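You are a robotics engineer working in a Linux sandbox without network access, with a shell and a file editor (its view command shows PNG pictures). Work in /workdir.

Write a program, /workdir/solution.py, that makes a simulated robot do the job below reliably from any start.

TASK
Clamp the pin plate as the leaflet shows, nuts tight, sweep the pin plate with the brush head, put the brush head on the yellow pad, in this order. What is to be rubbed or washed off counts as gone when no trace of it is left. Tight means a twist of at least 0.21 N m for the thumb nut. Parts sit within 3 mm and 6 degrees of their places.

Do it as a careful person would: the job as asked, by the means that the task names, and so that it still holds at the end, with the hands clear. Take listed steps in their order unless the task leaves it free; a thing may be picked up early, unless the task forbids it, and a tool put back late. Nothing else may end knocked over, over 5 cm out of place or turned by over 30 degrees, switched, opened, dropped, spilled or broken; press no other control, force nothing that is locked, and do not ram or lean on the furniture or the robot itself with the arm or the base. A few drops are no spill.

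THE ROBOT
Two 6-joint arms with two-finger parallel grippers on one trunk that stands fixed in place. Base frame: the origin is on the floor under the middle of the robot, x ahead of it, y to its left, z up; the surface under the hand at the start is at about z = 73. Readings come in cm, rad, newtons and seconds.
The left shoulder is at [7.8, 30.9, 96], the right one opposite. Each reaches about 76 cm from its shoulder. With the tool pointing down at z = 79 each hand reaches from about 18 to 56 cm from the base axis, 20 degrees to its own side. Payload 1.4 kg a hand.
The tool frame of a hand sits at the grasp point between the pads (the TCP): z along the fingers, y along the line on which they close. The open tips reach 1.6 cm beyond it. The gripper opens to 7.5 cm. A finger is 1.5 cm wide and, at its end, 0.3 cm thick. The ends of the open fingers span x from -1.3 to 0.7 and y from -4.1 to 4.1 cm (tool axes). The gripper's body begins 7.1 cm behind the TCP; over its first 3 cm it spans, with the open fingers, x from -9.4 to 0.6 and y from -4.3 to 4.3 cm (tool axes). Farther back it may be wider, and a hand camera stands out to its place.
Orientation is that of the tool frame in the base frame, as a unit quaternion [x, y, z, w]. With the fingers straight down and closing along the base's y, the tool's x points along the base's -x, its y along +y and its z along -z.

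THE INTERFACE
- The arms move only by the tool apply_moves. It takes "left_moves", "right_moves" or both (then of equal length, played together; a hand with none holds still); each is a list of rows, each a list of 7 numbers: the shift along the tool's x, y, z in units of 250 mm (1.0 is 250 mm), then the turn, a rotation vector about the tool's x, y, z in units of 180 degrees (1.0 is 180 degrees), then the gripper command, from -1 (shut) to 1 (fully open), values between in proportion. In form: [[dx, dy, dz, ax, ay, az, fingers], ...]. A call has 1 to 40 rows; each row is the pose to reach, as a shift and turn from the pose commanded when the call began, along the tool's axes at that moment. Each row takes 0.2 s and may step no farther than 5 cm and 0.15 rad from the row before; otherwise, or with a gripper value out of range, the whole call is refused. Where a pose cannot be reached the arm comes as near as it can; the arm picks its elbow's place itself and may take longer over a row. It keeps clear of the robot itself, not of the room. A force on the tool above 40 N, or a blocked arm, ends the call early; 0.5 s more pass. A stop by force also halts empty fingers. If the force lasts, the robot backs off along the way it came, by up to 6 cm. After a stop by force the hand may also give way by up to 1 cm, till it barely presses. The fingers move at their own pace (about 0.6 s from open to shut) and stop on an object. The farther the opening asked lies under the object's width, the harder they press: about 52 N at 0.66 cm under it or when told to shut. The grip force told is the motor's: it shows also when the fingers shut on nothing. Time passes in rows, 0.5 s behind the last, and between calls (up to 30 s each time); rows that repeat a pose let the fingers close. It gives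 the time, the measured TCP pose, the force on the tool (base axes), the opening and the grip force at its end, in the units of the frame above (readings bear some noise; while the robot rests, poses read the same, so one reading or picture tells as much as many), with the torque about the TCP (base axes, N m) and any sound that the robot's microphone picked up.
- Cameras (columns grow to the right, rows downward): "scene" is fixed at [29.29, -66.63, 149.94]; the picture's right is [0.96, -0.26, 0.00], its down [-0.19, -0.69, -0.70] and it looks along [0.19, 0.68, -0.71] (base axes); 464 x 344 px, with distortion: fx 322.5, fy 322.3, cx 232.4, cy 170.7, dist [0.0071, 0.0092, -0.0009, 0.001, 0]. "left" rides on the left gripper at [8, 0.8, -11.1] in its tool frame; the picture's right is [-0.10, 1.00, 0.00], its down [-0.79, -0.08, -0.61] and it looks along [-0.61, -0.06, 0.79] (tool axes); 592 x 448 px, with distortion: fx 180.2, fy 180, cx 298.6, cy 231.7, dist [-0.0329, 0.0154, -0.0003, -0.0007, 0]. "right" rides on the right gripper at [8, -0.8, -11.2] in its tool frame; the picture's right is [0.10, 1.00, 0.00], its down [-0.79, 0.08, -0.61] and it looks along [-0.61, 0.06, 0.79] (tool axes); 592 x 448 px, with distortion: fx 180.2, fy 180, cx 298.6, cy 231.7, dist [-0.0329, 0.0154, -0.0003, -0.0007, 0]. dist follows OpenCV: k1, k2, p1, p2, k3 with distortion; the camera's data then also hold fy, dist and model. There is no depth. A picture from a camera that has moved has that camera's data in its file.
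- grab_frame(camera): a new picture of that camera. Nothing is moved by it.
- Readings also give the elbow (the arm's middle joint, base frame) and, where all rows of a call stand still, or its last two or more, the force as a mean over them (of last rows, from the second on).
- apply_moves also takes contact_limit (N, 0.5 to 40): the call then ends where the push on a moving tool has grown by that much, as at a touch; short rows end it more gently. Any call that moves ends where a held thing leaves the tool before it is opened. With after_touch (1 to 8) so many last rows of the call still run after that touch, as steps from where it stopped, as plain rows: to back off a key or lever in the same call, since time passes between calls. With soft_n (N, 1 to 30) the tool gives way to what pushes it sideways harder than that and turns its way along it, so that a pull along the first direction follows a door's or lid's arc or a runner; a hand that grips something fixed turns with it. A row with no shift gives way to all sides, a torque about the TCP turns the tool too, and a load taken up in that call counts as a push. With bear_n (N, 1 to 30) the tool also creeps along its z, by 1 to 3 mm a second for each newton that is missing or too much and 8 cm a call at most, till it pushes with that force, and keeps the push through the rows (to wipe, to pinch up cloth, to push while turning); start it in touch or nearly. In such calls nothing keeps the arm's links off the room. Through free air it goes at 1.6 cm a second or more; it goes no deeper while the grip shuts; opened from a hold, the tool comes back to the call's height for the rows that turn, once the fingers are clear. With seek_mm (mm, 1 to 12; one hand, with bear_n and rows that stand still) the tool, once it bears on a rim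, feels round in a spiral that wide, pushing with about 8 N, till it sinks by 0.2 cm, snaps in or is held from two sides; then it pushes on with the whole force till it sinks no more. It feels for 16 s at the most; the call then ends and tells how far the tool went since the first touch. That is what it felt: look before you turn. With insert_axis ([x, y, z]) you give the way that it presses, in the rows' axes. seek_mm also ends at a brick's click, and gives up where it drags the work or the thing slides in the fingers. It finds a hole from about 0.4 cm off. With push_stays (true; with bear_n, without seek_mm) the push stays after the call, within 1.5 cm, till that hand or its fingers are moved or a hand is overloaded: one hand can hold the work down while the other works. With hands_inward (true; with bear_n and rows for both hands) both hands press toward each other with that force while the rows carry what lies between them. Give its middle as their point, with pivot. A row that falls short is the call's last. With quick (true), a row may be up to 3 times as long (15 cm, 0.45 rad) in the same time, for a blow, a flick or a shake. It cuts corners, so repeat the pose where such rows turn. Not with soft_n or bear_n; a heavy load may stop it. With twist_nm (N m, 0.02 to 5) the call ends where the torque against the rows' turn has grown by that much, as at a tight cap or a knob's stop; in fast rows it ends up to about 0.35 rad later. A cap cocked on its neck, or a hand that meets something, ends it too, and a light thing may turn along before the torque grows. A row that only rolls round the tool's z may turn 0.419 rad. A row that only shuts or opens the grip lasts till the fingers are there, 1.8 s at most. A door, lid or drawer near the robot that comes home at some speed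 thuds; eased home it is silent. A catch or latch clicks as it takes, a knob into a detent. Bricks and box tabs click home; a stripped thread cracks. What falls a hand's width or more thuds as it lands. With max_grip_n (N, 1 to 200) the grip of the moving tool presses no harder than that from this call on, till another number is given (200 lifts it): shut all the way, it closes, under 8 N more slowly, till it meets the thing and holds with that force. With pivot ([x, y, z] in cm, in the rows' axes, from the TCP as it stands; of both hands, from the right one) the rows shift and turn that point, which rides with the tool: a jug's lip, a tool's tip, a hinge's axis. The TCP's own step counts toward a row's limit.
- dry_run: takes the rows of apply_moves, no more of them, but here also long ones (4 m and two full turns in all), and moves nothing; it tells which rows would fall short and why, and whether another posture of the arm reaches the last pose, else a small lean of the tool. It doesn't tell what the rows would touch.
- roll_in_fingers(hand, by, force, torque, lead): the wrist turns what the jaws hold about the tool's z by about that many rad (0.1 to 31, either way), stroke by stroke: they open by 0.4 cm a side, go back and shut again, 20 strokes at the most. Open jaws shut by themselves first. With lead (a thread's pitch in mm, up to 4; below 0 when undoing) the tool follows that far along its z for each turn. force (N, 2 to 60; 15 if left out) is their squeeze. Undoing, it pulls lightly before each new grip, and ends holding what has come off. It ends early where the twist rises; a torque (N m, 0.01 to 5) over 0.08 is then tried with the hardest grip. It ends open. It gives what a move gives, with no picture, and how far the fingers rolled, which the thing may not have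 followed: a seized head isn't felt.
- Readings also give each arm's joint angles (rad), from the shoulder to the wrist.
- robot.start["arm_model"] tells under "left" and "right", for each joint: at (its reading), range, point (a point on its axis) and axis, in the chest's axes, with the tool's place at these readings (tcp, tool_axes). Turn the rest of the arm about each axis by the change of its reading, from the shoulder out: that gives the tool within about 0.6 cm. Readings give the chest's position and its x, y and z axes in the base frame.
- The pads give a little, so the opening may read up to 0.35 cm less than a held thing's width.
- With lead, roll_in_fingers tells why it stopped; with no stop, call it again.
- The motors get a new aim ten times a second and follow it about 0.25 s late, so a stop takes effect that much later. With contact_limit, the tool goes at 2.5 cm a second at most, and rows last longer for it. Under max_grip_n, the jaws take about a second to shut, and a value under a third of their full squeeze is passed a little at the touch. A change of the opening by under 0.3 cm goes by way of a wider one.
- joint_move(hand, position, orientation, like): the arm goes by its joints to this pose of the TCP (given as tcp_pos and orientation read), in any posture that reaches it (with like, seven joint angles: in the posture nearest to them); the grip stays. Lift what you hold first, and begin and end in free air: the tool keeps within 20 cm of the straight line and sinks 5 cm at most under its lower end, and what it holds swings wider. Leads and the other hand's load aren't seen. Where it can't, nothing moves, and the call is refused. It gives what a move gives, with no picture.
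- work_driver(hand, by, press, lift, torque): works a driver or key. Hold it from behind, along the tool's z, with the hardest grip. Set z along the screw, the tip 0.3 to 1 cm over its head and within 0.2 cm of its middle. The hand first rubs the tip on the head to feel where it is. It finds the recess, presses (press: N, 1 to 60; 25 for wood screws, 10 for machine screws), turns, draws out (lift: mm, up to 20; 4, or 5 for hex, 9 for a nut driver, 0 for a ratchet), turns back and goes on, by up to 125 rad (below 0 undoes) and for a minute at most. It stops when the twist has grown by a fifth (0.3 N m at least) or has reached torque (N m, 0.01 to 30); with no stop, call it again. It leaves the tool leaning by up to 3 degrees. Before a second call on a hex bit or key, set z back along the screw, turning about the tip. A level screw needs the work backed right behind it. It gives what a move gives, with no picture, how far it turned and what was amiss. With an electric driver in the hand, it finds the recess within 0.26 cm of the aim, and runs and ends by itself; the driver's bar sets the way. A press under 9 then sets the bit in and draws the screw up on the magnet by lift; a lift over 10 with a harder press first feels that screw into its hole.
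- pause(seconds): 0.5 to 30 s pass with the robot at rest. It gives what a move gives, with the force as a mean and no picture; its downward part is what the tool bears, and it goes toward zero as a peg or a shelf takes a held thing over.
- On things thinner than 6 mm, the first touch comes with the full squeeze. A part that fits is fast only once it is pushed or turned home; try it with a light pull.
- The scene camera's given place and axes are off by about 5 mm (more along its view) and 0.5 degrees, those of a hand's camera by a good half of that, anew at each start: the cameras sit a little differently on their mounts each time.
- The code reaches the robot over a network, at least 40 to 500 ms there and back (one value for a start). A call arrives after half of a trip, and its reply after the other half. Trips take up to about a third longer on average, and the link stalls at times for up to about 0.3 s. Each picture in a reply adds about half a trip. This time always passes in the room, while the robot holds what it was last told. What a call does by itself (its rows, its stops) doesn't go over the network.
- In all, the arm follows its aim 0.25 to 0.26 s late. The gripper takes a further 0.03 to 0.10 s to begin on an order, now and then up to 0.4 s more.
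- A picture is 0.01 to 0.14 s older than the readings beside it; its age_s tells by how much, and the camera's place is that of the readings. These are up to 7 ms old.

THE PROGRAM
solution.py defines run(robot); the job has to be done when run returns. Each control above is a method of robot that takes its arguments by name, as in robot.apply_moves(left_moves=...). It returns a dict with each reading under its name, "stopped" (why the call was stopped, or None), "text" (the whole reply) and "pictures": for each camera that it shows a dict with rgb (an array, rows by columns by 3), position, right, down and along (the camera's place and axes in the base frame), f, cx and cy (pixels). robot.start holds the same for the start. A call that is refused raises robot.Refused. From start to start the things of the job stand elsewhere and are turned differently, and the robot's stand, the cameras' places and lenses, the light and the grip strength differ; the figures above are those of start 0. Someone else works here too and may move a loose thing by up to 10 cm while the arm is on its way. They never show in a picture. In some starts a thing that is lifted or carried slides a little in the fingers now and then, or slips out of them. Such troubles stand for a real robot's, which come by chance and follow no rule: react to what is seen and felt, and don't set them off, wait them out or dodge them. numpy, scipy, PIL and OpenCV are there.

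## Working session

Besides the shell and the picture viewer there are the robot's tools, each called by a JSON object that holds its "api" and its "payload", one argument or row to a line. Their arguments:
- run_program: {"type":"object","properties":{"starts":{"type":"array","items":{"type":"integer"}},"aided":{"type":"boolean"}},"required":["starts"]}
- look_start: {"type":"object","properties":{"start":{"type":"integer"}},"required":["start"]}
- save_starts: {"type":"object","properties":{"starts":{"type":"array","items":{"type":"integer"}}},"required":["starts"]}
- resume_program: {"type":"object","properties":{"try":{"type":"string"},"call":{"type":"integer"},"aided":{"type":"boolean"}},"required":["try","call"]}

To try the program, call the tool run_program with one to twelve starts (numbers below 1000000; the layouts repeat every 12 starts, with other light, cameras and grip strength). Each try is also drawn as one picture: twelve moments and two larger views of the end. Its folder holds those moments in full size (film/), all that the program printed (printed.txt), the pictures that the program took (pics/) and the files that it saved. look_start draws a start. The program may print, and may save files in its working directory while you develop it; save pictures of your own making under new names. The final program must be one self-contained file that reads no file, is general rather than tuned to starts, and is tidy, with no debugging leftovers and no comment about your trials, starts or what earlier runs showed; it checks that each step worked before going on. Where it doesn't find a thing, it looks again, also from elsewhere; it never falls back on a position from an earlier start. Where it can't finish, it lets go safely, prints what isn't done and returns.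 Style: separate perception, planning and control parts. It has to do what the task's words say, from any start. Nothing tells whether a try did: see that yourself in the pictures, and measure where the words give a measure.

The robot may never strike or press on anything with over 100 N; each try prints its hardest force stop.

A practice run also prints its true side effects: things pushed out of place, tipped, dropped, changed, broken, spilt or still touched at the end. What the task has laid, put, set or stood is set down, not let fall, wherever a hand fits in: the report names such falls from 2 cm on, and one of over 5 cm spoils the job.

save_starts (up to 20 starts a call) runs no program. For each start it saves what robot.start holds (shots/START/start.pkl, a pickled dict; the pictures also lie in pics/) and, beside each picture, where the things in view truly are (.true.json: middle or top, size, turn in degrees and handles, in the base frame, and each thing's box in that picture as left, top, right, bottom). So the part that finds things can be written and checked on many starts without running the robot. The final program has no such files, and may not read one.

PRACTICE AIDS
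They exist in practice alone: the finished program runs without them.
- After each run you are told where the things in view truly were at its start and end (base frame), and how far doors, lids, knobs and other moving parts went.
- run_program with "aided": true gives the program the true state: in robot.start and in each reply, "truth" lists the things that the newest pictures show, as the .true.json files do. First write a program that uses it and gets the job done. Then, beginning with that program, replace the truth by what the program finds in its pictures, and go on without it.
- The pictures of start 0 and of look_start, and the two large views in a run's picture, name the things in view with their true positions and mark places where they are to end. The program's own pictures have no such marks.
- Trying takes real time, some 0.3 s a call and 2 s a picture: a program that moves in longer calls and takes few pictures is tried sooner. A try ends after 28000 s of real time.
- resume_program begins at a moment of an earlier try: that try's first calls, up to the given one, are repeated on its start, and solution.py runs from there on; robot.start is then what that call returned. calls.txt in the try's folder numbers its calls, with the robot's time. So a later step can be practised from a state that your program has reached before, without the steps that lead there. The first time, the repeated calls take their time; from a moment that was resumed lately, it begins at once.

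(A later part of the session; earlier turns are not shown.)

```bash
cd /workdir/dev; cat src/27_parts* src/28_relief* src/30_kin* src/40_view*
```

```text
def cone(low, high, lower, upper=None):
    return np.vstack([ring(lower, low), ring(upper or lower, high)])


def turned(*segments):
    """Convex pieces of a round part from (low, high, radius[, upper radius]), centred on its length."""
    return [cone(*segment) - UP * segments[-1][1] / 2 for segment in segments]


def slab(long, wide, thick):
    return [corners((-long / 2, long / 2), (-wide / 2, wide / 2), (-thick / 2, thick / 2))]


@dataclass(eq=False)
class Kind:
    """A sort of part. Its frame lies in its middle, with z up as it is fitted and x along a slab.

    tints gives each piece its colour, handle numbers the piece by which it is held, and
    reversible is true where it may be fitted upside down.
    """
    name: str
    count: int
    tints: list
    pieces: list
    handle: int = 0
    round: bool = True
    reversible: bool = False
    mass: float = 0.03

    def __post_init__(self):
        self.tints = self.tints * (len(self.pieces) // len(self.tints))
        self.vertices = np.vstack(self.pieces)
        self.half = self.vertices.max(0)
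        self.width = np.ptp(self.pieces[self.handle][:, 1])
        self.radius = length(self.vertices).max()
        self.rim = np.vstack([(piece[:, None] + piece)[np.triu_indices(8)] / 2 if len(piece) == 8 else piece[::2]
                              for piece in self.pieces] + [self.half * UP, -self.half * UP])
        self.planes = [ConvexHull(piece).equations for piece in self.pieces]
        cloud = (np.outer(np.arange(6000), 1.220744085 ** -np.arange(1, 4)) % 1 * 2 - 1) * self.half
        self.filling = {tint: cloud[self.contains(cloud, tint)][:100] for tint in self.tints}

    def contains(self, points, tint=None):
        """Which points lie inside the part, or inside its pieces of one tint."""
        return np.any([(points @ planes[:, :3].T + planes[:, 3]).max(1) < 0
                       for planes, own in zip(self.planes, self.tints) if tint in (None, own)], 0)

    def solid(self, pose):
        return [place(pose, piece) for piece in self.pieces]


STEM = 1.25
PEG = ((0, 0.25, 0.2, 0.37), (0.25, STEM, 0.37))
BUTTON = Kind("rest button", 2, ["black"], turned(*PEG, (STEM, 2.4, 0.68)), 2)
PIN = Kind("locating pin", 2, ["brass"], turned(*PEG, (STEM, 2.4, 0.68), (2.4, 3.07, 0.38), (3.07, 3.6, 0.38, 0.15)), 2)
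STOP = Kind("stop pin", 2, ["red"], turned(*PEG, (STEM, 3.52, 0.92), (3.52, 3.9, 0.92, 0.73)), 2)
POST = Kind("heel post", 2, ["black"], turned((0, 0.27, 0.31, 0.48), (0.27, STEM, 0.48), (STEM, 4.2, 1.07),
                                              (4.2, 4.7, 0.39), (4.7, 5.0, 0.39, 0.21)), 2)
SLEEVE = Kind("buffer sleeve", 2, ["green"], turned((0, 2.6, 0.88)), reversible=True)
PLATE = Kind("pin plate", 1, ["slate"], slab(16.0, 5.6, 1.8), round=False, mass=0.4)
STRAP = Kind("strap clamp", 2, ["blue"], slab(7.8, 2.3, 1.2), round=False, reversible=True)
WASHER = Kind("thick washer", 2, ["bright"], turned((0, 0.5, 1.12)), reversible=True)
NUT = Kind("thumb nut", 2, ["brass"], turned((0, 0.9, 0.92), (0.9, 1.6, 1.43)), 1)
BRUSH = Kind("brush head", 1, ["grey", "grey", "collar", "orange", "orange"],
             [corners((-3.1, 3.1), (-1.42, 1.42), (-4.5, 0.0)), cone(0.7, 4.5, 1.35), cone(0.0, 0.7, 1.45),
              corners((-3.5, -3.1), (-1.8, 1.8), (-3.78, 0.25)), corners((3.1, 3.5), (-1.8, 1.8), (-3.78, 0.25))],
             1, round=False, mass=0.1)
KINDS = [BRUSH, PLATE, STRAP, STOP, SLEEVE, POST, NUT, PIN, BUTTON, WASHER]
SOCKETS = {POST: POST_RACK_HOLES + HEEL_HOLES, **dict.fromkeys((BUTTON, PIN, STOP), RACK_HOLES + BUTTON_HOLES + PIN_HOLES + STOP_HOLES)}
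PLATE_TOP = BASE_TOP + 2.95
STRAP_STUD_HOLE, STRAP_HEEL_HOLE = (-0.6, 0.0), (2.6, 0.0)


@dataclass(eq=False)
class Part:
    """One part. It is confirmed once it has been doubted and then found again at the same place."""
    kind: Kind
    pose: np.ndarray
    fitted: bool = False
    confirmed: bool = False

    @property
    def solid(self):
        return self.kind.solid(self.pose)


class Relief:
    """The height of the topmost surface at each place of the bench."""

    CELL = 0.125
    LOW, HIGH = np.array([-32.0, -70.0]), np.array([48.0, 70.0])
    PLACES = np.stack(np.meshgrid(np.arange(LOW[0], HIGH[0], CELL), np.arange(LOW[1], HIGH[1], CELL), indexing="ij"), -1)

    def __init__(self, heights):
        self.heights, self.wider = heights.astype(np.float32), {}

    @classmethod
    def cells(cls, points):
        index = np.rint((points[..., :2] - cls.LOW) / cls.CELL).astype(int)
        return tuple(np.clip(index[..., k], 0, cls.PLACES.shape[k] - 1) for k in (0, 1))

    def at(self, points):
        return self.heights[self.cells(np.asarray(points))]

    def covered_with(self, pieces):
        relief = Relief(self.heights)
        for piece in pieces:
            window = tuple(slice(cells.min(), cells.max() + 1) for cells in self.cells(piece))
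            planes = ConvexHull(piece).equations
            rise = np.where(np.abs(planes[:, 2]) < 1e-6, 1e-6, planes[:, 2])
            limits = -(self.PLACES[window] @ planes[:, :2].T + planes[:, 3]) / rise
            top, bottom = limits[..., rise > 0].min(-1), limits[..., rise < 0].max(-1)
            relief.heights[window] = np.maximum(relief.heights[window], np.where(top > bottom, top, -np.inf))
        return relief

    def widened(self, margin):
        """The relief with all that stands up grown by a margin, or shrunk where that is negative."""
        if margin not in self.wider:
            width = 2 * int(round(abs(margin) / self.CELL)) + 1
            disc = cv2.getStructuringElement(cv2.MORPH_ELLIPSE, (width, width))
            self.wider[margin] = Relief((cv2.dilate if margin > 0 else cv2.erode)(self.heights, disc))
        return self.wider[margin]

    def gap(self, poses, points):
        """How high above the relief the points of a body stay, at each of its poses."""
        if poses.ndim == 3 and len(poses) > 1 and len(poses) * len(points) > 100000:
            return np.concatenate([self.gap(half, points) for half in np.array_split(poses, 2)])
        placed = place(poses, points)
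        return (placed[..., 2] - self.at(placed)).min(-1)


PATCH_MAP = patch_at(Relief.PLACES)
STAND_SOLIDS = [cone(0, STAND_TOP, STAND_RADIUS) + (*xy, 0) for xy in WASHER_STANDS]
STUD_SOLIDS = [cone(BASE_TOP, STUD_TOP, STUD_RADIUS) + (*xy, 0) for xy in STUDS]
PATCH_TOPS = np.array([MAT_TOP if patch is MAT else patch.top for patch in PATCHES])
FLOOR = Relief(PATCH_TOPS[PATCH_MAP]).covered_with(STAND_SOLIDS)
NOTHING = Relief(np.full(PATCH_MAP.shape, -20.0))


# --------------------------------------------------------------------------------------
# The arm's geometry: both arms in one convention, in the robot's base frame.
# --------------------------------------------------------------------------------------

SIDES = ("left", "right")
ARM_FOOT = {"left": (6.0, 30.0, 96.0), "right": (6.0, -30.0, 96.0)}
ARM_LINKS = [("z", (0, 0, 0)), ("y", (2.0, 0, 0)), ("y", (0, 0, 26.4)), ("y", (-6.0, 0, 24.5)),
             ("x", (0, 0, 7.4)), ("z", (0, 0, 0))]
WRIST_TO_TCP = np.array([4.4, 0.0, 16.63])
JOINT_LOW = np.array([-1.6, -1.53, 0.42, -1.53, -1.53, -2.05])
JOINT_HIGH = np.array([1.6, 2.05, 3.05, 1.53, 1.53, 2.05])
TRUNK_FRONT = 20.5


def joint_frames(side, joints):
    """The frames of the six joints, followed by that of the tool."""
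    frames = [shift(*ARM_FOOT[side])]
    for k, (axis, offset) in enumerate(ARM_LINKS):
        frames.append(frames[-1] @ shift(*offset) @ turn(axis, joints[..., k]))
    return frames[1:] + [frames[-1] @ shift(*WRIST_TO_TCP)]


def joints_for(side, tool):
    """Joint angles for tool poses. The arm is stretched toward a pose that lies too far."""
    wrist = tool[..., :3, 3] - tool[..., :3, :3] @ WRIST_TO_TCP - ARM_FOOT[side]
    heading = np.arctan2(wrist[..., 1], wrist[..., 0])
    local = turn("z", -heading) @ tool
    pitch = np.arctan2(local[..., 0, 2], local[..., 2, 2]) % (2 * np.pi)
    yaw = -np.arcsin(np.clip(local[..., 1, 2], -1, 1))
    roll = np.arctan2(local[..., 1, 0], local[..., 1, 1])
    (out, _, _), (_, _, upper), (back, _, ahead), (_, _, short) = (link[1] for link in ARM_LINKS[1:5])
    fore = np.hypot(back, ahead)
    u = length(wrist[..., :2]) - out - short * np.sin(pitch)
    v = wrist[..., 2] - short * np.cos(pitch)
    cosine = (u * u + v * v - upper ** 2 - fore ** 2) / (2 * upper * fore)
    bend = np.arccos(np.clip(cosine, -1, 1))
    shoulder = np.arctan2(u, v) - np.arctan2(fore * np.sin(bend), upper + fore * np.cos(bend))
    elbow = bend + np.arctan2(-back, ahead)
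    return np.stack([heading, shoulder, elbow, pitch - shoulder - elbow, yaw, roll], -1)


def slack_of(joints):
    """By how much (rad) joint angles stay inside their ranges."""
    return np.minimum(joints - JOINT_LOW, JOINT_HIGH - joints).min(-1)


def joint_axes(frames):
    """Directions of the joints' axes and points on them."""
    axes = [frame[..., :3, "xyz".index(link[0])] for frame, link in zip(frames, ARM_LINKS)]
    return np.stack(axes, -2), np.stack([frame[..., :3, 3] for frame in frames[:6]], -2)


def gravity_torques(frames, load):
    """Torques (N m) that the arm's weight and a load (kg) at the TCP put on the joints."""
    axes, points = joint_axes(frames)
    _, shoulder, elbow, wrist, hand, _ = np.moveaxis(points, -2, 0)
    masses = [(1.3, (shoulder + elbow) / 2, 2), (1.2, (elbow + wrist) / 2, 3), (0.4, hand, 4),
              (0.9, place(frames[6], (-4.4, 0, -10)), 6), (load, frames[6][..., :3, 3], 6)]
    sideways = np.cross(axes, UP)
    return sum(0.0981 * mass * ((centre[..., None, :] - points) * sideways).sum(-1) * (np.arange(6) < carriers)
               for mass, centre, carriers in masses)


# --------------------------------------------------------------------------------------
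# Perception: pictures, edges, and where the camera is on the bench.
# --------------------------------------------------------------------------------------

EDGE_NOISE = 0.5


class View:
    """One picture, with its lens and the camera's pose."""

    def __init__(self, picture, pose=None):
        self.image = cv2.GaussianBlur(np.asarray(picture["rgb"], np.float32), (0, 0), 0.5)
        self.size = np.array(self.image.shape[1::-1])
        self.focal = np.array([picture["f"], picture.get("fy", picture["f"])])
        self.centre = np.array([picture["cx"], picture["cy"]])
        self.lens = picture.get("dist", (0.0,) * 5)
        axes = np.array([picture["right"], picture["down"], picture["along"]], float).T
        self.pose = make_pose(picture["position"], axes) if pose is None else pose
        self.covered = np.zeros(self.image.shape[:2], np.uint8)
        self.backdrop = []

    @property
    def eye(self):
        return self.pose[:3, 3]

    def colours(self):
        return Colours(self)

    def project(self, points):
        """Pixels of points; those behind the camera land far outside the picture."""
        local = (points - self.eye) @ self.pose[:3, :3]
        flat = local[..., :2] / np.maximum(local[..., 2:], 0.05)
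        flat /= np.maximum(length(flat)[..., None] / 6, 1)
        x, y = flat[..., 0], flat[..., 1]
        k1, k2, p1, p2, _ = self.lens
        r2 = np.minimum(x * x + y * y, 6.0)
        gain = 1 + k1 * r2 + k2 * r2 * r2
        bent = [x * gain + 2 * p1 * x * y + p2 * (r2 + 2 * x * x),
                y * gain + 2 * p2 * x * y + p1 * (r2 + 2 * y * y)]
        return np.stack(bent, -1) * self.focal + self.centre

    def sample(self, image, pixels, mode=cv2.INTER_LINEAR):
        flat = np.asarray(pixels, np.float32).reshape(-1, 2)
        padded = np.zeros(((len(flat) // 1024 + 1) * 1024, 2), np.float32)
        padded[:len(flat)] = flat
        values = cv2.remap(image, padded.reshape(-1, 1024, 2), None, mode, borderMode=cv2.BORDER_REPLICATE)
        return values.reshape(len(padded), -1)[:len(flat)].reshape(np.shape(pixels)[:-1] + image.shape[2:])

    def mask(self, pieces, margin):
        """The pixels that convex pieces cover, widened by a margin."""
        mask = np.zeros(self.image.shape[:2], np.uint8)
        for piece in pieces:
            if ((piece - self.eye) @ self.pose[:3, 2]).max() > 0.5:
                hull = cv2.convexHull(self.project(piece).astype(np.float32))
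                cv2.fillConvexPoly(mask, np.round(hull * 8).astype(np.int32), 1, shift=3)
        return cv2.dilate(mask, np.ones((2 * margin + 1,) * 2, np.uint8))

    def shows(self, points, covered):
        """Which points lie in the picture, outside a mask, and not behind the base or a rack."""
        pixels = self.project(points)
        seen = ((pixels > 2) & (pixels < self.size - 3)).all(-1)
        seen &= self.sample(covered, pixels, cv2.INTER_NEAREST) == 0
        toward = self.eye - points + 1e-9
        for block in BLOCKS:
            low = (np.r_[np.subtract(block.centre, block.half) + 0.05, 0] - points) / toward
            high = (np.r_[np.add(block.centre, block.half) - 0.05, block.top - 0.05] - points) / toward
            enter, leave = np.minimum(low, high).max(-1), np.maximum(low, high).min(-1)
            seen &= (enter > leave) | (leave < 0) | (enter > 1)
        return seen

    def gradients(self, points, normals):
        """How far each point's pixel moves along its normal for each cm that the point moves."""
        moved = self.project(points[:, None] + 0.001 * np.eye(3)) - self.project(points)[:, None]
        return (moved * normals[:, None]).sum(-1) / 0.001


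def picture_shift(before, after):
    """How far (pixels) most of what two pictures show has moved between them."""
    before, after = (cv2.GaussianBlur(cv2.cvtColor(np.asarray(picture["rgb"], np.uint8), cv2.COLOR_RGB2GRAY), (0, 0), 1)
                     for picture in (before, after))
    spots = cv2.goodFeaturesToTrack(before, 80, 0.02, 12)
    return 0.0 if spots is None else np.median(length(cv2.calcOpticalFlowPyrLK(before, after, spots, None)[0] - spots))


@dataclass
class Edges:
    """Model points, each matched with an edge in a view."""
    view: View
    points: np.ndarray
    normals: np.ndarray
    pixels: np.ndarray
    sought: int

    def misses(self, points):
        return ((self.pixels - self.view.project(points)) * self.normals).sum(1)

    def equations(self, points, origin, width):
        """Robust normal equations for a step (shift, turn about origin) of the points."""
        misses = self.misses(points)
        slopes = self.view.gradients(points, self.normals)
        slopes = np.c_[slopes, np.cross(points - origin, slopes)]
        weights = 1 / (1 + (misses / width) ** 2) ** 2 / max(EDGE_NOISE, width / 2) ** 2
        return slopes.T @ (slopes * weights[:, None]), slopes.T @ (weights * misses)


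def find_edges(view, image, points, normals, mix, reach, least):
    """Looks along each normal for the steepest fall of image * mix, which is 1 across a full edge."""
    pixels = view.project(points)
    steps = np.arange(-reach - 1, reach + 1.1, 0.5)
    across = normals[:, ::-1] * (1, -1)
    grid = (pixels[:, None, None] + steps[:, None, None] * normals[:, None, None]
            + np.array([-0.8, 0.0, 0.8])[:, None] * across[:, None, None])
    values = view.sample(image, grid, cv2.INTER_CUBIC).reshape(grid.shape[:3] + (mix.shape[1],))
    profile = (values.mean(2) * mix[:, None]).sum(2)
    fall, steps = profile[:, :-2] - profile[:, 2:], steps[1:-1]
    best = np.argmax(fall[:, 1:-1] * np.exp(-0.5 * (steps[1:-1] / reach) ** 2), 1) + 1
    before, peak, after = (fall[np.arange(len(fall)), best + k] for k in (-1, 0, 1))
    offset = steps[best] + 0.25 * np.clip((before - after) / np.minimum(before - 2 * peak + after, -1e-6), -1, 1)
    found = (peak > least) & (peak >= before) & (peak >= after)
    return Edges(view, points[found], normals[found], (pixels + offset[:, None] * normals)[found], len(points))


def colour_mix(inside, outside):
    """Channel weights that tell two colours apart, relying more on hue than on brightness."""
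    level = (inside + outside) / 2 + 10.0
    contrast = (inside - outside) / level
    mix = contrast - 0.7 * contrast.mean(-1, keepdims=True)
    return mix / level / ((mix * contrast).sum(-1, keepdims=True) + 1e-3)


def image_normals(view, points, tangents):
    along = unit(view.project(points + 0.01 * tangents) - view.project(points))
    return along[:, ::-1] * (-1, 1)


def match_bench(view, covered, reach):
    points, outward, inside, outside, walled = BENCH_EDGES
    wall_seen = walled & (((view.eye - points) * outward).sum(1) > 0)
    outside = np.where(wall_seen[:, None], COLOURS["shade"], outside)
    use = view.shows(points, covered)
    if reach > 4:
        use &= inside.sum(1) != sum(COLOURS["hole"])
    normals = image_normals(view, points[use], np.cross(UP, outward[use]))
    return find_edges(view, view.image, points[use], normals, colour_mix(inside[use], outside[use]), reach, 0.08)


def track_bench(view, covered, expected, spread, reaches):
    """Moves the view's pose till the bench's edges fit. Returns the share that fit and their information."""
    prior = np.linalg.inv(spread)
    for reach in reaches:
        edges = match_bench(view, covered, reach)
        for width in 0.6 * reach / np.array([1.0, 1.5, 2.0]):
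            information, pull = edges.equations(edges.points, view.eye, max(width, 0.5))
            step = np.linalg.solve(information + prior, prior @ step_between(view.pose, expected) - pull)
            view.pose = nudged(view.pose, step)
    fitting = (np.abs(edges.misses(edges.points)) < 1).sum()
    return fitting / max(edges.sought, 50), information


def locate_bench(views):
    """The bench frame in the robot's frame, from the blue and yellow hues of views placed in the latter."""
    def hue(colour):
        return np.clip(np.log((colour[..., 2] + 8.0) / (colour[..., 0] + 8.0)), -0.9, 0.7).astype(np.float32)

    def grid(xs, ys):
        return np.stack(np.meshgrid(np.arange(*xs, 0.5), np.arange(*ys, 0.5), indexing="ij"), -1)

    cells = grid((10, 90), (-80, 80))
    cells = np.dstack([cells, np.full(cells.shape[:2], TABLE_HEIGHT + MAT_TOP)])
    hues = np.array([hue(np.array(COLOURS[patch.colour])) for patch in PATCHES])
    best = (-np.inf, None)
    overheads = []
    for view in views:
        pixels = view.project(cells)
        seen = ((pixels > 0) & (pixels < view.size - 1)).all(-1) & (view.sample(view.covered, pixels) == 0)
        seen_hue = hue(view.sample(view.image, pixels))
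        overheads.append((seen_hue - np.mean(seen_hue[seen])) * seen)
    overhead = np.sum(overheads, 0).astype(np.float32)
    for yaw in np.radians(np.arange(-30, 31, 2)):
        model = hues[patch_at(grid((-22, 22), (-48, 48)) @ turn("z", yaw)[:2, :2])]
        _, score, _, (column, row) = cv2.minMaxLoc(cv2.matchTemplate(overhead, model, cv2.TM_CCOEFF_NORMED))
        if score > best[0]:
            best = (score, shift(*(cells[row, column, :2] + (22, 48)), TABLE_HEIGHT) @ turn("z", yaw))
    return best[1]


class ArmModel:
    """A Kalman filter for where an arm truly is on the bench, given what its motors read.

    It holds the base's place, the joints' zero errors, their sag under load, what is left over
    near the last posture seen, and the camera's place on its mount. shunned lists the tool poses
    at which something has gone wrong, each with the distance over which that counts.
    """

    BASE, ZERO, SAG, NEAR, MOUNT = (slice(6 * k, 6 * k + 6) for k in range(5))
    NEAR_SPREAD = np.radians([0.06, 0.06, 0.08, 0.12, 0.15, 0.15])

    def __init__(self, side, bench):
        self.side, self.base, self.load = side, inverse(bench), 0.0
        self.anchor, self.calibrations, self.shunned = np.zeros(6), 0, []
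        self.state = np.zeros(30)
        self.state[self.SAG] = np.radians([0, 0.04, 0.15, 0.6, 1.7, 0])
        self.spread = np.diag(np.r_[1.5, 1.5, 0.7, 0.015, 0.015, 0.03, [0.03] * 6,
                                    np.radians([0.01, 0.1, 0.2, 0.5, 0.8, 0.01]), self.NEAR_SPREAD,
                                    [0.16] * 3, [0.005] * 3] ** 2)
        along = np.r_[CAMERA_MOUNT[side][:3, 2], 0, 0, 0]
        self.spread[self.MOUNT, self.MOUNT] += 0.35 ** 2 * np.outer(along, along)

    def nearness(self, joints):
        return np.exp(-0.5 * np.sum((joints - self.anchor) ** 2, -1, keepdims=True) / 0.45 ** 2)

    def torques(self, joints):
        return gravity_torques(joint_frames(self.side, joints), self.load)

    def joint_errors(self, joints):
        return (self.state[self.ZERO] + self.state[self.SAG] * self.torques(joints)
                + self.state[self.NEAR] * self.nearness(joints))

    def placed_base(self):
        foot = shift(*ARM_FOOT[self.side])
        return nudged(self.base @ foot, self.state[self.BASE]) @ inverse(foot)

    def shoulder(self):
        return place(self.placed_base(), ARM_FOOT[self.side])

    def trunk_gap(self, tools):
        """How far the hand stays ahead of the room that the trunk needs."""
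        return place(inverse(self.base) @ tools, HAND_CORNERS)[..., 0].min(-1) - TRUNK_FRONT

    def mount(self):
        return nudged(CAMERA_MOUNT[self.side], self.state[self.MOUNT])

    def frames(self, joints):
        """The true joint and tool frames on the bench when the motors read these angles."""
        base = self.placed_base()
        return [base @ frame for frame in joint_frames(self.side, joints + self.joint_errors(joints))]

    def tool(self, reading):
        return self.frames(joints_for(self.side, reading))[6]

    def joints_at(self, tool, rounds=3):
        """What the motors read when the tool truly has a pose on the bench."""
        true = joints_for(self.side, inverse(self.placed_base()) @ tool)
        joints = true - self.joint_errors(self.anchor)
        for _ in range(rounds):
            joints = true - self.joint_errors(joints)
        return joints

    def joints_near(self, tools):
        """Joint readings for a row of tool poses. Where one is out of reach, its height is kept before all else."""
        low, high, weights = JOINT_LOW + 0.025, JOINT_HIGH - 0.025, np.array([1, 1, 3, 15, 15, 15])
        joints = self.joints_at(tools, rounds=2)
        beyond, joints = slack_of(joints) < 0.025, np.clip(joints, low, high)
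        for _ in range(10 if beyond.any() else 0):
            near, frames = joints[beyond], self.frames(joints[beyond])
            (axes, points), tcp = joint_axes(frames), frames[6][:, :3, 3]
            miss = np.c_[tools[beyond, :3, 3] - tcp, vector_of(tools[beyond] @ inverse(frames[6]))] * weights
            slopes = np.concatenate([np.cross(axes, tcp[:, None] - points), axes], -1) * weights
            push = (slopes * miss[:, None]).sum(-1)
            free = np.where(push < 0, near > low, near < high)
            slopes = slopes * free[..., None]
            step = np.linalg.solve(slopes @ np.swapaxes(slopes, 1, 2) + 30 * np.eye(6), (push * free)[..., None])
            joints[beyond] = np.clip(near + step[..., 0], low, high)
        return joints

    def reading_for(self, tool):
        return joint_frames(self.side, self.joints_at(tool))[6]

    def expect(self, reading):
        """The camera's pose at a reading, its covariance, and its slopes by the state."""
        joints = joints_for(self.side, reading)
        kept = np.ones(30)
        kept[self.NEAR] = self.nearness(joints)
        self.anchor, self.state = joints, self.state * kept
        self.spread *= np.outer(kept, kept)
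        self.spread[self.NEAR, self.NEAR] += np.diag((1.1 - kept[self.NEAR] ** 2) * self.NEAR_SPREAD ** 2)
        frames, torques = self.frames(joints), self.torques(joints)
        camera = frames[6] @ self.mount()
        axes, points = joint_axes(frames)
        by_joint = np.r_[np.cross(axes, camera[:3, 3] - points).T, axes.T]
        by_base = np.eye(6)
        by_base[:3, 3:] = np.cross(np.eye(3), camera[:3, 3] - points[0]).T
        slopes = np.c_[by_base, by_joint, by_joint * torques, by_joint, np.kron(np.eye(2), frames[6][:3, :3])]
        return camera, slopes @ self.spread @ slopes.T, slopes

    def learn(self, slopes, step, information):
        """Takes in a fitted step of a quantity with these slopes, and the information behind the fit."""
        spread = slopes @ self.spread @ slopes.T
        gain = self.spread @ slopes.T
        self.state = self.state + gain @ np.linalg.solve(spread, step)
        self.spread = self.spread - gain @ information @ np.linalg.solve(np.eye(6) + spread @ information, gain.T)
        self.spread = (self.spread + self.spread.T) / 2

    def calibrate(self, view, opening):
        """Learns where the camera sits on its mount from the outline of the empty fingers."""
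        expected = view.pose = self.mount()
        prior = np.linalg.inv(self.spread[self.MOUNT, self.MOUNT])
        light = np.log(view.image.sum(2) + 20)
        for reach in (12, 4, 3, 2, 1.5, 1.5):
            points, normals = silhouette(view, finger_pieces(opening, FINGER_OUTLINE), 2.0)
            points, normals = points[points[:, 2] > -4.5], normals[points[:, 2] > -4.5]
            pixels = view.project(points)
            if reach > 4:
                shifts = np.array(list(itertools.product(range(-reach, reach + 1), repeat=2)))
                rise = (view.sample(light, pixels + shifts[:, None] + 1.5 * normals)
                        - view.sample(light, pixels + shifts[:, None] - 1.5 * normals))
                best = shifts[np.clip(rise, -0.5, 0.5).mean(1).argmax()]
                view.pose = view.pose @ shift(*(-best * length(view.eye) / view.focal))
                continue
            inside = np.median(view.sample(view.image, pixels - 4 * normals), 0).sum()
            outside = view.sample(view.image, pixels + (reach + 1) * normals).sum(1)
            clear = outside > 1.6 * inside
            mix = np.ones(3) / (inside - outside[clear, None])
            edges = find_edges(view, view.image, points[clear], normals[clear], mix, reach, 0.12)
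            for _ in range(2):
                information, pull = edges.equations(edges.points, view.eye, 0.4 * reach)
                pull = prior @ step_between(view.pose, expected) - pull
                view.pose = nudged(view.pose, np.linalg.solve(information + prior, pull))
        if (np.abs(edges.misses(edges.points)) < 0.6).sum() > 0.5 * len(points):
            self.learn(np.eye(30)[self.MOUNT], step_between(expected, view.pose), information)
            self.calibrations += 1

    def register(self, view, reading, clutter):
        """Gives the view its true pose and learns from it. Tells whether the bench was recognised."""
        expected, spread, slopes = self.expect(reading)
        view.pose = expected
        covered = view.covered | view.mask(clutter, 2)
        doubt = 2.5 * view.focal[0] * np.sqrt(np.trace(spread[:3, :3]) / 20 ** 2 + np.trace(spread[3:, 3:]))
        tries = [(np.zeros(6), min(doubt, 20))] + [(np.zeros(6), 20)]
        tries += [(np.r_[0, 0, 0, 0.06 * sign * axis], 14) for axis in np.eye(3) for sign in (-1, 1)]
        fits = []
        for start, reach in tries:
            view.pose = nudged(expected, start)
            reaches = [r for r in (20, 14, 9, 6) if r <= reach] + [4, 2.5, 1.5]
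            share, information = track_bench(view, covered, expected, spread, reaches)
            step = step_between(expected, view.pose)
            surprise = np.sqrt(abs(step @ np.linalg.solve(np.eye(6) + information @ spread, information @ step)))
            fits.append((share - 0.015 * surprise, share, surprise, step, information))
            if fits[-1][0] > 0.55:
                break
        _, share, surprise, step, information = max(fits, key=first)
        view.share, view.surprise = share, surprise  #D
        view.pose = expected
        if share < 0.35:
            return False
        if surprise > 10:
            note("   surprise", round(share, 2), step=step)  #D
            self.spread[self.NEAR, self.NEAR] += np.diag(2 * self.NEAR_SPREAD ** 2)
            return False
        view.pose = nudged(expected, step)
        self.learn(slopes, step, information)
        return True
```

```bash
cd /workdir/dev; cat src/42_outline* src/44_colour* src/46_detect*
```

```text
def silhouette(view, pieces, spacing=1.5):
    """Points on the outline of a union of convex pieces, and its outward normals in the picture."""
    hulls, points, normals, owners = [], [], [], []
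    for k, piece in enumerate(pieces):
        pixels = view.project(piece)
        order = cv2.convexHull(pixels.astype(np.float32), returnPoints=False)[:, 0]
        following = np.roll(order, -1)
        sides = pixels[following] - pixels[order]
        outward = unit(sides[:, ::-1] * (1, -1))
        hulls.append((outward, (outward * pixels[order]).sum(1)))
        ends = np.r_[0, np.cumsum(length(sides))]
        count = int(np.clip(ends[-1] / spacing, 8, 150))
        walked = np.interp((np.arange(count) + 0.5) * ends[-1] / count, ends, np.arange(len(ends)))
        side = np.minimum(walked.astype(int), len(order) - 1)
        share = (walked - side)[:, None]
        points.append(piece[order[side]] * (1 - share) + piece[following[side]] * share)
        normals.append(outward[side])
        owners.append(np.full(count, k))
    points, normals, owners = np.vstack(points), np.vstack(normals), np.concatenate(owners)
    probes = view.project(points) + 1.0 * normals
    free = np.ones(len(points), bool)
    for k, (outward, limits) in enumerate(hulls):
        free &= (owners == k) | ((probes @ outward.T - limits).max(1) > 0)
    return points[free], normals[free]


def match_outline(view, points, normals, reach, depth=2.0):
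    """Edges near an outline, between the colours that the picture has on its two sides."""
    pixels = view.project(points)
    inside = view.sample(view.image, pixels - depth * normals)
    outside = view.sample(view.image, pixels + (reach + 1) * normals)
    clear = length((inside - outside) / (inside + outside + 20)) > 0.08
    mix = colour_mix(inside[clear], outside[clear])
    return find_edges(view, view.image, points[clear], normals[clear], mix, reach, 0.15)


def match_tint(view, kind, points, normals, reach):
    """Edges near an outline at which the evidence for a part's tints ends."""
    evidence = functools.reduce(np.maximum, [view.colours.evidence(tint) for tint in kind.filling])
    return find_edges(view, evidence, points, normals, np.full((len(points), 1), 0.5), reach, 0.12)


def fit_outline(kind, expected, spread, sights, reaches=(2, 1.5, 1), by_tint=False):
    """The pose at which a part's outline fits views, each given with the mask of what hides the part."""
    pose, prior = expected, np.linalg.inv(spread)
    for reach in reaches:
        matches = []
        for view, covered in sights:
            points, normals = silhouette(view, kind.solid(pose))
            seen = view.shows(points, covered)
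            if by_tint:
                matches.append(match_tint(view, kind, points[seen], normals[seen], reach))
            else:
                matches.append(match_outline(view, points[seen], normals[seen], reach, 1.5))
        matched_at = inverse(pose)
        for _ in range(2):
            information, pull = prior, prior @ step_between(pose, expected)
            for edges in matches:
                equations = edges.equations(place(pose @ matched_at, edges.points), pose[:3, 3], 0.5 * reach)
                information, pull = information + equations[0], pull + equations[1]
            pose = nudged(pose, np.linalg.solve(information, pull))
        if kind.round:
            pose = nudged(expected, np.r_[(pose - expected)[:3, 3], vector_between(expected[:3, 2], pose[:3, 2])])
    return pose


def outline_agreement(kind, pose, sights):
    """The share of a part's outline that runs along edges of the pictures."""
    total, weight = 0.0, 1.0
    for view, covered in sights:
        points, normals = silhouette(view, kind.solid(pose), 1.0)
        seen = view.shows(points, covered)
        edges = match_outline(view, points[seen], normals[seen], 1.5, 1.5)
        total, weight = total + np.exp(-2 * edges.misses(edges.points) ** 2).sum(), weight + seen.sum()
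    return total / weight


# --------------------------------------------------------------------------------------
# Perception: colours, and what speaks for a part at each pixel.
# --------------------------------------------------------------------------------------

# Middle and spread of each tint as log(red / green), log(blue / green) and log brightness.
TINTS = {
    "mat": ((-0.29, 0.07, 4.48), (0.045, 0.03, 0.2)), "wood": ((0.14, -0.31, 4.74), (0.04, 0.05, 0.2)),
    "sheet": ((-0.41, -0.22, 4.42), (0.05, 0.05, 0.2)), "pad": ((0.12, -1.1, 4.72), (0.035, 0.17, 0.13)),
    "steel": ((-0.04, -0.02, 4.78), (0.03, 0.03, 0.22)), "white": ((-0.02, -0.06, 5.14), (0.03, 0.03, 0.17)),
    "hole": ((-0.03, -0.04, 3.9), (0.06, 0.06, 0.5)), "ring": ((0.12, -0.6, 4.4), (0.08, 0.25, 0.45)),
    "grey": ((-0.04, -0.03, 4.35), (0.06, 0.06, 0.65)), "black": ((-0.04, -0.03, 3.5), (0.1, 0.1, 0.4)),
    "slate": ((-0.06, -0.09, 4.1), (0.06, 0.05, 0.5)), "bright": ((-0.04, -0.02, 5.1), (0.035, 0.035, 0.38)),
    "brass": ((0.17, -0.75, 4.3), (0.09, 0.22, 0.42)), "orange": ((0.34, -0.8, 4.25), (0.06, 0.22, 0.34)),
    "red": ((0.92, -0.1, 3.9), (0.22, 0.12, 0.38)), "green": ((-0.77, -0.52, 3.85), (0.13, 0.1, 0.4)),
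    "collar": ((0.32, -0.7, 4.3), (0.06, 0.22, 0.34)),
    "blue": ((-0.38, 0.52, 4.3), (0.09, 0.09, 0.42)), "sheen": ((-0.04, -0.02, 4.25), (0.06, 0.06, 0.27)),
}
PART_TINTS = ("grey", "black", "brass", "orange", "red", "green", "blue")
MAT_RGB = (62.0, 86.0, 93.0)


@functools.lru_cache
def pixel_rays(size, focal, centre, lens):
    """The direction of each pixel in the camera's axes."""
    pixels = np.stack(np.meshgrid(*map(np.arange, size)), -1).astype(np.float32)
    matrix = np.array([[focal[0], 0, centre[0]], [0, focal[1], centre[1]], [0, 0, 1]])
    flat = cv2.undistortPointsIter(pixels.reshape(-1, 1, 2), matrix, np.array(lens), None, None, (1, 25, 0))
    return unit(np.dstack([flat.reshape(pixels.shape), np.ones(size[::-1])]))


def bare_bench(view):
    """For each pixel, the number of the tint that the bench and its fitted parts show there, and the distance."""
    rays = pixel_rays(*map(tuple, (view.size, view.focal, view.centre, view.lens))) @ view.pose[:3, :3].T
    fall = np.maximum(-rays[..., 2], 1e-3)
    grey = list(TINTS).index("grey")
    tints = np.array([list(TINTS).index(patch.colour) for patch in PATCHES])
    tops = np.array([patch.top for patch in PATCHES])
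    expected, distance = np.full(fall.shape, grey), view.eye[2] / fall
    for level in (0.0, MAT.top, 1.4, RACK_TOP, 2.7, 3.3, BASE_TOP):
        depth = (view.eye[2] - level) / fall
        points = view.eye + rays * depth[..., None]
        patch = PATCH_MAP[Relief.cells(points)]
        hit = tops[patch] > level - 0.01 if level else TABLE.covers(points)
        expected[hit] = np.where(tops[patch[hit]] < level + 0.11, tints[patch[hit]], grey)
        distance[hit] = depth[hit]
    for part in sorted(view.backdrop, key=lambda part: part.pose[2, 3]):
        expected[view.mask(part.solid, 0) > 0] = list(TINTS).index(part.kind.tints[-1])
    return expected, distance.astype(np.float32)


def colour_features(rgb):
    logs = np.log(np.asarray(rgb, np.float32) + 12)
    return np.stack([logs[..., 0] - logs[..., 1], logs[..., 2] - logs[..., 1], logs.mean(-1)], -1)


def tint_rgb(tint):
    red, blue, light = TINTS[tint][0]
    return (np.exp(np.array([red, 0, blue]) + light - (red + blue) / 3) - 12).astype(np.float32)


def density(features, middle, spread):
    misses = features - np.float32(middle)
    base = 1 + (misses * misses) @ np.float32(0.2 / np.square(spread))
    return np.float32(0.07 / np.prod(spread)) / (base * base) ** 2


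def colour_balance(image, bare, expected, near):
    """What makes up for a camera's exposure and cast: judged on the mat, or else on the rest of the bench."""
    features = colour_features(image)
    on_mat = expected == list(TINTS).index("mat")
    lack = colour_features(np.where(on_mat[..., None], MAT_RGB, bare)) - features
    plain = near & (length(lack[..., :2]) < 0.18) & (expected != list(TINTS).index("grey"))
    for pixels in (plain & on_mat, plain):
        if pixels.sum() > 300:
            return np.median(lack[pixels], 0)
    return np.zeros(3, np.float32)


class Colours:
    """A view's colours, balanced on the mat, set against what the bare bench would show."""

    def __init__(self, view):
        expected, self.depth = bare_bench(view)
        self.image, bare = view.image, np.array([tint_rgb(tint) for tint in TINTS])[expected]
        self.balance = colour_balance(self.image, bare, expected, (view.covered == 0) & (self.depth < 60))
        features = colour_features(self.image) + self.balance
        self.bare = cv2.GaussianBlur(np.rint(bare).astype(np.uint8), (0, 0), 1.2)
        border = np.minimum(np.abs(self.bare - np.rint(bare)).max(2) / 3, 1)
        self.rest = 0.15 * sum(density(features, *TINTS[tint]) for tint in PART_TINTS) / len(PART_TINTS) + 0.01
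        self.rest += border * density(features, colour_features(self.bare), (0.1, 0.16, 0.22))
        for number in np.unique(expected):
            self.rest += cv2.blur((expected == number).astype(np.float32), (3, 3)) * density(features, *list(TINTS.values())[number])
        self.recent = {}

    def likeness(self, tint):
        """How like a tint each pixel is. A part's rim blurs into the bench, and black steel mirrors it."""
        features, bare, (middle, spread) = colour_features(self.image) + self.balance, np.float32(self.bare), TINTS[tint]
        total = density(features, middle, spread)
        for share, weight in ((0.78, 0.3), (0.55, 0.1)):
            blurred = colour_features(share * tint_rgb(tint) + (1 - share) * bare)
            total += weight * density(features, blurred, np.maximum(np.multiply(spread, (0.8, 0.9, 0.55)), (0, 0.18, 0)))
        if tint == "black":
            total += 0.15 * density(features, *TINTS["sheen"]) + 0.4 * density(features, colour_features(0.18 * bare), (0.08, 0.2, 0.25))
        return total

    def evidence(self, tint):
        """From -1 where a pixel surely is not of a part with this tint, to 1 where it surely is."""
        if tint not in self.recent:
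            likeness = self.likeness(tint)
            self.recent = dict([*self.recent.items()][-2:] + [(tint, (likeness - self.rest) / (likeness + self.rest))])
        return self.recent[tint]


# --------------------------------------------------------------------------------------
# Perception: finding the parts.
# --------------------------------------------------------------------------------------

def resting_turns(kind):
    """The ways in which a part can lie on a level surface."""
    turns = [np.eye(4), turn("y" if kind.round else "x", np.pi / 2)]
    if kind in (BUTTON, STOP, NUT):
        turns.append(turn("y", np.pi))
    return np.array(turns)


def seated(kind, hole):
    """The pose of a peg whose stem is in a hole."""
    return shift(*hole, FLOOR.at(hole) - STEM + kind.half[2])


def doubt(across, height, tilt, heading):
    """The covariance of a pose from its standard deviations in bench axes."""
    return np.diag(np.square([across, across, height, tilt, tilt, heading]))


class Search:
    """Looks for parts in a set of views. Parts that are known hide what lies behind them."""

    def __init__(self, views, support, clutter=None, known=(), leniency=0.0):
        self.views, self.support, self.clutter, self.leniency = views, support, clutter or support, leniency
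        self.footing = support.widened(-0.375).covered_with(STAND_SOLIDS)
        self.hidden = [view.covered.copy() for view in views]
        self.random = np.random.default_rng(0)
        for part in known:
            self.explain(part)

    def explain(self, part):
        self.clutter = self.clutter.covered_with(part.solid)
        for view, hidden in zip(self.views, self.hidden):
            hidden |= view.mask(part.solid, 1)

    def votes(self, points, tint):
        """The views' mean evidence that points lie inside something of a tint."""
        total, weight = np.zeros(points.shape[:-1]), np.full(points.shape[:-1], 0.15)
        for view, hidden in zip(self.views, self.hidden):
            pixels, distance = view.project(points), length(points - view.eye)
            layers = np.dstack([view.colours.evidence(tint), view.colours.depth, hidden])
            evidence, depth, covered = np.moveaxis(view.sample(layers, pixels), -1, 0)
            seen = ((pixels > 0) & (pixels < view.size - 1)).all(-1) & (covered < 0.5) & (distance < depth + 0.5)
            share = seen * np.minimum(1, (28 / distance) ** 2)
            total, weight = total + share * evidence, weight + share
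        return total / weight

    def spots(self, kind, allowed, count):
        """The places where most speaks for the part's tint."""
        places = Relief.PLACES[::3, ::3]
        use = allowed[::3, ::3]
        levels = np.arange(0.3, min(2 * kind.radius, 3.5), 0.7)
        points = np.c_[places[use], self.support.at(places[use])] + levels[:, None, None] * UP
        score = np.zeros(use.shape, np.float32)
        score[use] = np.maximum(self.votes(points, kind.tints[-1]) - 0.1, 0).sum(0) / len(levels)
        score = cv2.GaussianBlur(score, (0, 0), 1.2 * kind.half[1]) - 0.7 * cv2.GaussianBlur(score, (0, 0), 3 * kind.radius)
        spots = []
        while len(spots) < count and score.max() > 0.02:
            spots.append(places[np.unravel_index(score.argmax(), score.shape)])
            score[length(places - spots[-1]) < kind.radius] = 0
        return spots

    def uneven(self, spot, radius):
        """Whether there is anything near a spot that a part could lean on."""
        around = np.linspace(0.6, 1, 5)[:, None, None] * ring(radius, 0)[:, :2]
        return np.ptp(self.clutter.at(spot + around)) > 0.3

    def rough_poses(self, kind, spot):
        """Unlike poses near a spot that fill the most votes, each with whether the part lies level."""
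        cell, reach = max(0.2, kind.radius / 18), kind.radius + max(1.0, 0.7 * kind.radius)
        low = np.r_[spot - reach, self.support.at(spot) - 0.8]
        shape = np.ceil(np.array([2 * reach, 2 * reach, min(2 * kind.radius + 1.6, 11)]) / cell).astype(int)
        grid = low + cell * np.moveaxis(np.indices(shape), 0, -1)
        volumes = {tint: self.votes(grid, tint) for tint in kind.filling}

        def rated(poses):
            poses[..., 2, 3] -= self.support.gap(poses, kind.rim)
            score = 0
            for tint, points in kind.filling.items():
                index = np.clip(np.rint((place(poses, points) - low) / cell).astype(int), 0, shape - 1)
                score = score + volumes[tint][tuple(np.moveaxis(index, -1, 0))].mean(-1)
            return score / len(volumes)

        def climbed(poses, freedom):
            for scale in np.geomspace(1, 0.08, 18):
                steps = self.random.normal(size=(len(poses), 9, 5)) * scale * 0.35
                steps[:, 0] = 0
                trials = np.repeat(poses[:, None], 9, 1)
                trials[..., :2, 3] += steps[..., :2] * kind.radius
                turns = Rotation.from_rotvec((steps[..., 2:] * freedom).reshape(-1, 3)).as_matrix()
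                trials[..., :3, :3] = turns.reshape(-1, 9, 3, 3) @ trials[..., :3, :3]
                scores = rated(trials)
                poses = trials[np.arange(len(poses)), scores.argmax(1)]
            return poses, scores.max(1)

        def best_unlike(poses, scores, count):
            kept = []
            for k in np.argsort(-scores):
                if len(kept) < count and scores[k] > 0 and not any(alike(kind, poses[k], other) for other in kept):
                    kept.append(poses[k])
            return kept

        guesses = [(seated(kind, hole), True) for hole in SOCKETS.get(kind, ()) if length(spot - hole) < 1.5]
        seeds = []
        for rest in resting_turns(kind):
            upright = kind.round and abs(rest[2, 2]) > 0.5
            poses, scores = climbed(shift(*spot) @ turn("z", np.arange(4 if upright else 12) * np.pi / 6) @ rest, (0, 0, 1))
            guesses += [(pose, True) for pose in best_unlike(poses, scores, 1 if upright else 2)]
            seeds += list(poses)
        if kind is WASHER and length(spot - WASHER_STANDS).min() < 1.6:
            guesses.append((shift(*min(WASHER_STANDS, key=lambda stand: length(spot - stand)), STAND_TOP + kind.half[2]), True))
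        if guesses and self.uneven(spot, kind.radius + 1):
            if not kind.round:
                seeds += list(guesses[0][0] @ turn("x", np.arange(24) * np.pi / 12))
            guesses += [(pose, False) for pose in best_unlike(*climbed(np.array(seeds), (1, 1, 1)), 2 if kind.round else 3)]
        return guesses

    def sights(self, kind, pose, count=6):
        """The nearest views that show most of a part, each with the mask of what hides it."""
        points = place(pose, kind.rim)
        sights = [(view, hidden) for view, hidden in zip(self.views, self.hidden) if view.shows(points, hidden).mean() > 0.45]
        return sorted(sights, key=lambda sight: length(sight[0].eye - pose[:3, 3]))[:count]

    def refined(self, kind, pose, level):
        """The pose fitted to the part's outline, first by its tint and then by the picture's edges."""
        sights = self.sights(kind, pose)
        across = 0.12 * max(2.5, kind.radius)
        spread = doubt(across, 0.01, 0.002, 0.3) if level else doubt(across, across / 3, 0.12, 0.3)
        pose = fit_outline(kind, pose, spread, sights, (5, 3), by_tint=True)
        gap = self.footing.gap(pose, kind.rim)
        if level and abs(gap) < 1:
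            pose = shift(z=-gap) @ pose
        return fit_outline(kind, pose, spread, sights, (2.5, 1.5, 1))

    def rating(self, kind, pose):
        """How well the part's tints fill its outline and end there: 1 at best, 0 or less if it is not there."""
        total, weight = 0.0, 0.2
        for view, hidden in self.sights(kind, pose, 8):
            solid = kind.solid(pose)
            whole = view.mask(solid, 0)
            left, top, width, height = cv2.boundingRect(whole)
            window = np.s_[max(top - 6, 0):top + height + 6, max(left - 6, 0):left + width + 6]
            filled = np.full(whole[window].shape, -1.0)
            for piece, tint in zip(solid, kind.tints):
                filled = np.where(view.mask([piece], 0)[window], np.maximum(filled, view.colours.evidence(tint)[window]), filled)
            free = (hidden[window] == 0) & (view.colours.depth[window] > length(view.eye - pose[:3, 3]) - kind.radius)
            distance = cv2.distanceTransform(1 - whole[window], cv2.DIST_L2, 3)
            within, around = free & (distance == 0), free & (distance > 1.5) & (distance < 5)
            if within.any() and around.any():
                spill = np.maximum(view.colours.evidence(kind.tints[-1])[window][around], 0).mean()
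                share = min(1, (28 / length(view.eye - pose[:3, 3])) ** 2) * within.sum() / whole.sum()
                inward = np.minimum(cv2.distanceTransform(whole[window], cv2.DIST_L2, 3), 2.5) - 0.7
                total, weight = total + share * (np.average(filled[within], weights=inward[within]) - spill), weight + share
        return total / weight

    def propped(self, kind, pose):
        """Whether something could hold up the raised side of a tilted part."""
        points = place(pose, kind.rim)
        props = self.clutter.at(points[:, None] + ring(0.35, 0, 8)).max(1)
        lowest = np.average(points, 0, np.exp((points[:, 2].min() - points[:, 2]) / 0.03))
        raised = (points - pose[:3, 3]) @ unit((pose[:3, 3] - lowest) * (1, 1, 0)) > 0
        return (raised & (props > points[:, 2] - 0.2) & (props > self.support.at(lowest) + 0.2)).any()

    def best_of(self, kind, guesses):
        """The best merit and pose that guesses lead to. A level pose is preferred."""
        def judged(pose, level):
            pose = self.refined(kind, pose, level)
            if kind is WASHER and not level and length(pose[:2, 3] - WASHER_STANDS).min() < 0.6:
                pose, level = self.refined(kind, shift(*pose[:2, 3], STAND_TOP + kind.half[2]), True), True
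            merit = self.rating(kind, pose) + outline_agreement(kind, pose, self.sights(kind, pose))
            if not level and self.footing.gap(pose, kind.rim) < -0.25:
                merit -= 0.5
            return merit - (0 if level else 0.12 if self.propped(kind, pose) else 0.4), pose

        best = max([judged(*guess) for guess in guesses], key=first, default=(-1, None))
        if best[0] > 0.2 and self.uneven(best[1][:2, 3], kind.radius + 0.5):
            return max(best, judged(best[1], False), key=first)
        return best

    def strap_lead(self, pose):
        """By how much the places of a strap's holes look darker than they would with the strap end for end."""
        lead = 0.0
        for (view, hidden), face in itertools.product(zip(self.views, self.hidden), (-1, 1)):
            holes = np.array([ring(0.15, face * STRAP.half[2], 6) + (*hole, 0) for hole in (STRAP_STUD_HOLE, STRAP_HEEL_HOLE)])
            points = place(pose, np.array([holes, holes * (-1, 1, 1)]))
            light = np.log(view.sample(view.image, view.project(points)).sum(-1).mean(-1) + 20)
            toward = view.eye - pose[:3, 3]
            weight = max(face * unit(toward) @ pose[:3, 2] - 0.2, 0) * min(1, (28 / length(toward)) ** 2)
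            lead += weight * (view.shows(points, hidden).all((0, 2)) * (light[1] - light[0])).sum()
        return lead

    def right_way_round(self, kind, pose, trust=0.0):
        """The pose with a two-faced part's z up, and with a strap's x toward its end hole."""
        if (kind.reversible or kind is PLATE) and pose[2, 2] < 0:
            pose = pose @ turn("x", np.pi)
        if kind is STRAP: note("   lead %.2f" % self.strap_lead(pose))  #D
        return pose @ turn("z", np.pi) if kind is STRAP and self.strap_lead(pose) < -trust else pose

    def accepts(self, kind, merit, pose):
        return merit > 0.6 - self.leniency and self.rating(kind, pose) > 0.15 - self.leniency

    def find(self, kind, count, region, handicap):
        """Finds up to so many parts of a kind in a region. A pose's handicap counts against it among its rivals."""
        allowed = region & (Relief(self.clutter.heights - self.support.heights).widened(0.5).heights < 0.1)
        finds, sure = [], []
        for tried, spot in enumerate(self.spots(kind, allowed, count + 10)):
            if tried > count + 1 and len(sure) >= count:
                break
            merit, pose = self.best_of(kind, self.rough_poses(kind, spot))
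            if self.accepts(kind, merit, pose) and allowed[Relief.cells(pose[:3, 3])]:
                finds.append((merit - handicap(kind, pose, merit), merit, pose))
                if finds[-1][0] > 1 and all(length(pose[:3, 3] - other[:3, 3]) > kind.width for other in sure):
                    sure.append(pose)
        parts = []
        for rank, merit, pose in sorted(finds, key=first, reverse=True):
            if len(parts) < count and np.isfinite(rank) and self.accepts(kind, merit, pose):
                parts.append(Part(kind, self.right_way_round(kind, pose)))
                self.explain(parts[-1])
                parts[-1].merit = merit  #D
        return parts


def alike(kind, pose, other):
    """Whether two poses of a part look much the same."""
    cosines = (pose[:3, :3] * other[:3, :3]).sum(0)
    upright = abs(cosines[2]) if kind.reversible or kind is PLATE else cosines[2]
    return length(pose[:3, 3] - other[:3, 3]) < 0.3 * kind.radius and upright > 0.9 and (kind.round or abs(cosines[0]) > 0.9)


def find_furnishings(views):
    """The leaflet and the tray as convex pieces, from the grey places of the table."""
    places = Relief.PLACES[::3, ::3]
    grey = Search(views, FLOOR).votes(np.dstack([places, FLOOR.at(places)]), "grey").astype(np.float32)
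    offsets = np.moveaxis(np.indices((101, 141)), 0, -1) * 3 * Relief.CELL - np.array([50, 70]) * 3 * Relief.CELL
    best = (-np.inf, None)
    for yaw in np.radians(np.arange(-30, 31)):
        back, along = np.moveaxis(offsets @ turn("z", yaw)[:2, :2], -1, 0)
        footprint = (back > 0) & (back < 5) & (np.abs(along) < LEAFLET_WIDTH / 2)
        border = (back > -3) & (back < 5) & (np.abs(along) < LEAFLET_WIDTH / 2 + 3)
        score = cv2.filter2D(grey, -1, (2.0 * footprint - border).astype(np.float32)) * (places[..., 0] > 14)
        if score.max() > best[0]:
            best = (score.max(), shift(*places[np.unravel_index(score.argmax(), score.shape)]) @ turn("z", yaw))
    side = (-LEAFLET_WIDTH / 2 - 0.5, LEAFLET_WIDTH / 2 + 0.5)
    leaflet = place(best[1], np.vstack([corners((-0.3, 18), side, [0]), corners((12.5, 18), side, [27])]))
    beside = (grey > 0.5) & (places[..., 1] < -MAT.half[1]) & (np.abs(places[..., 0]) < 20)
    tray = places[cv2.morphologyEx(beside.astype(np.uint8), cv2.MORPH_OPEN, np.ones((12, 12), np.uint8)) > 0]
    if not len(tray):
        return [leaflet]
    return [leaflet, corners(*zip(tray.min(0) - 0.3, tray.max(0) + 0.3), (0, TRAY_TOP))]
```

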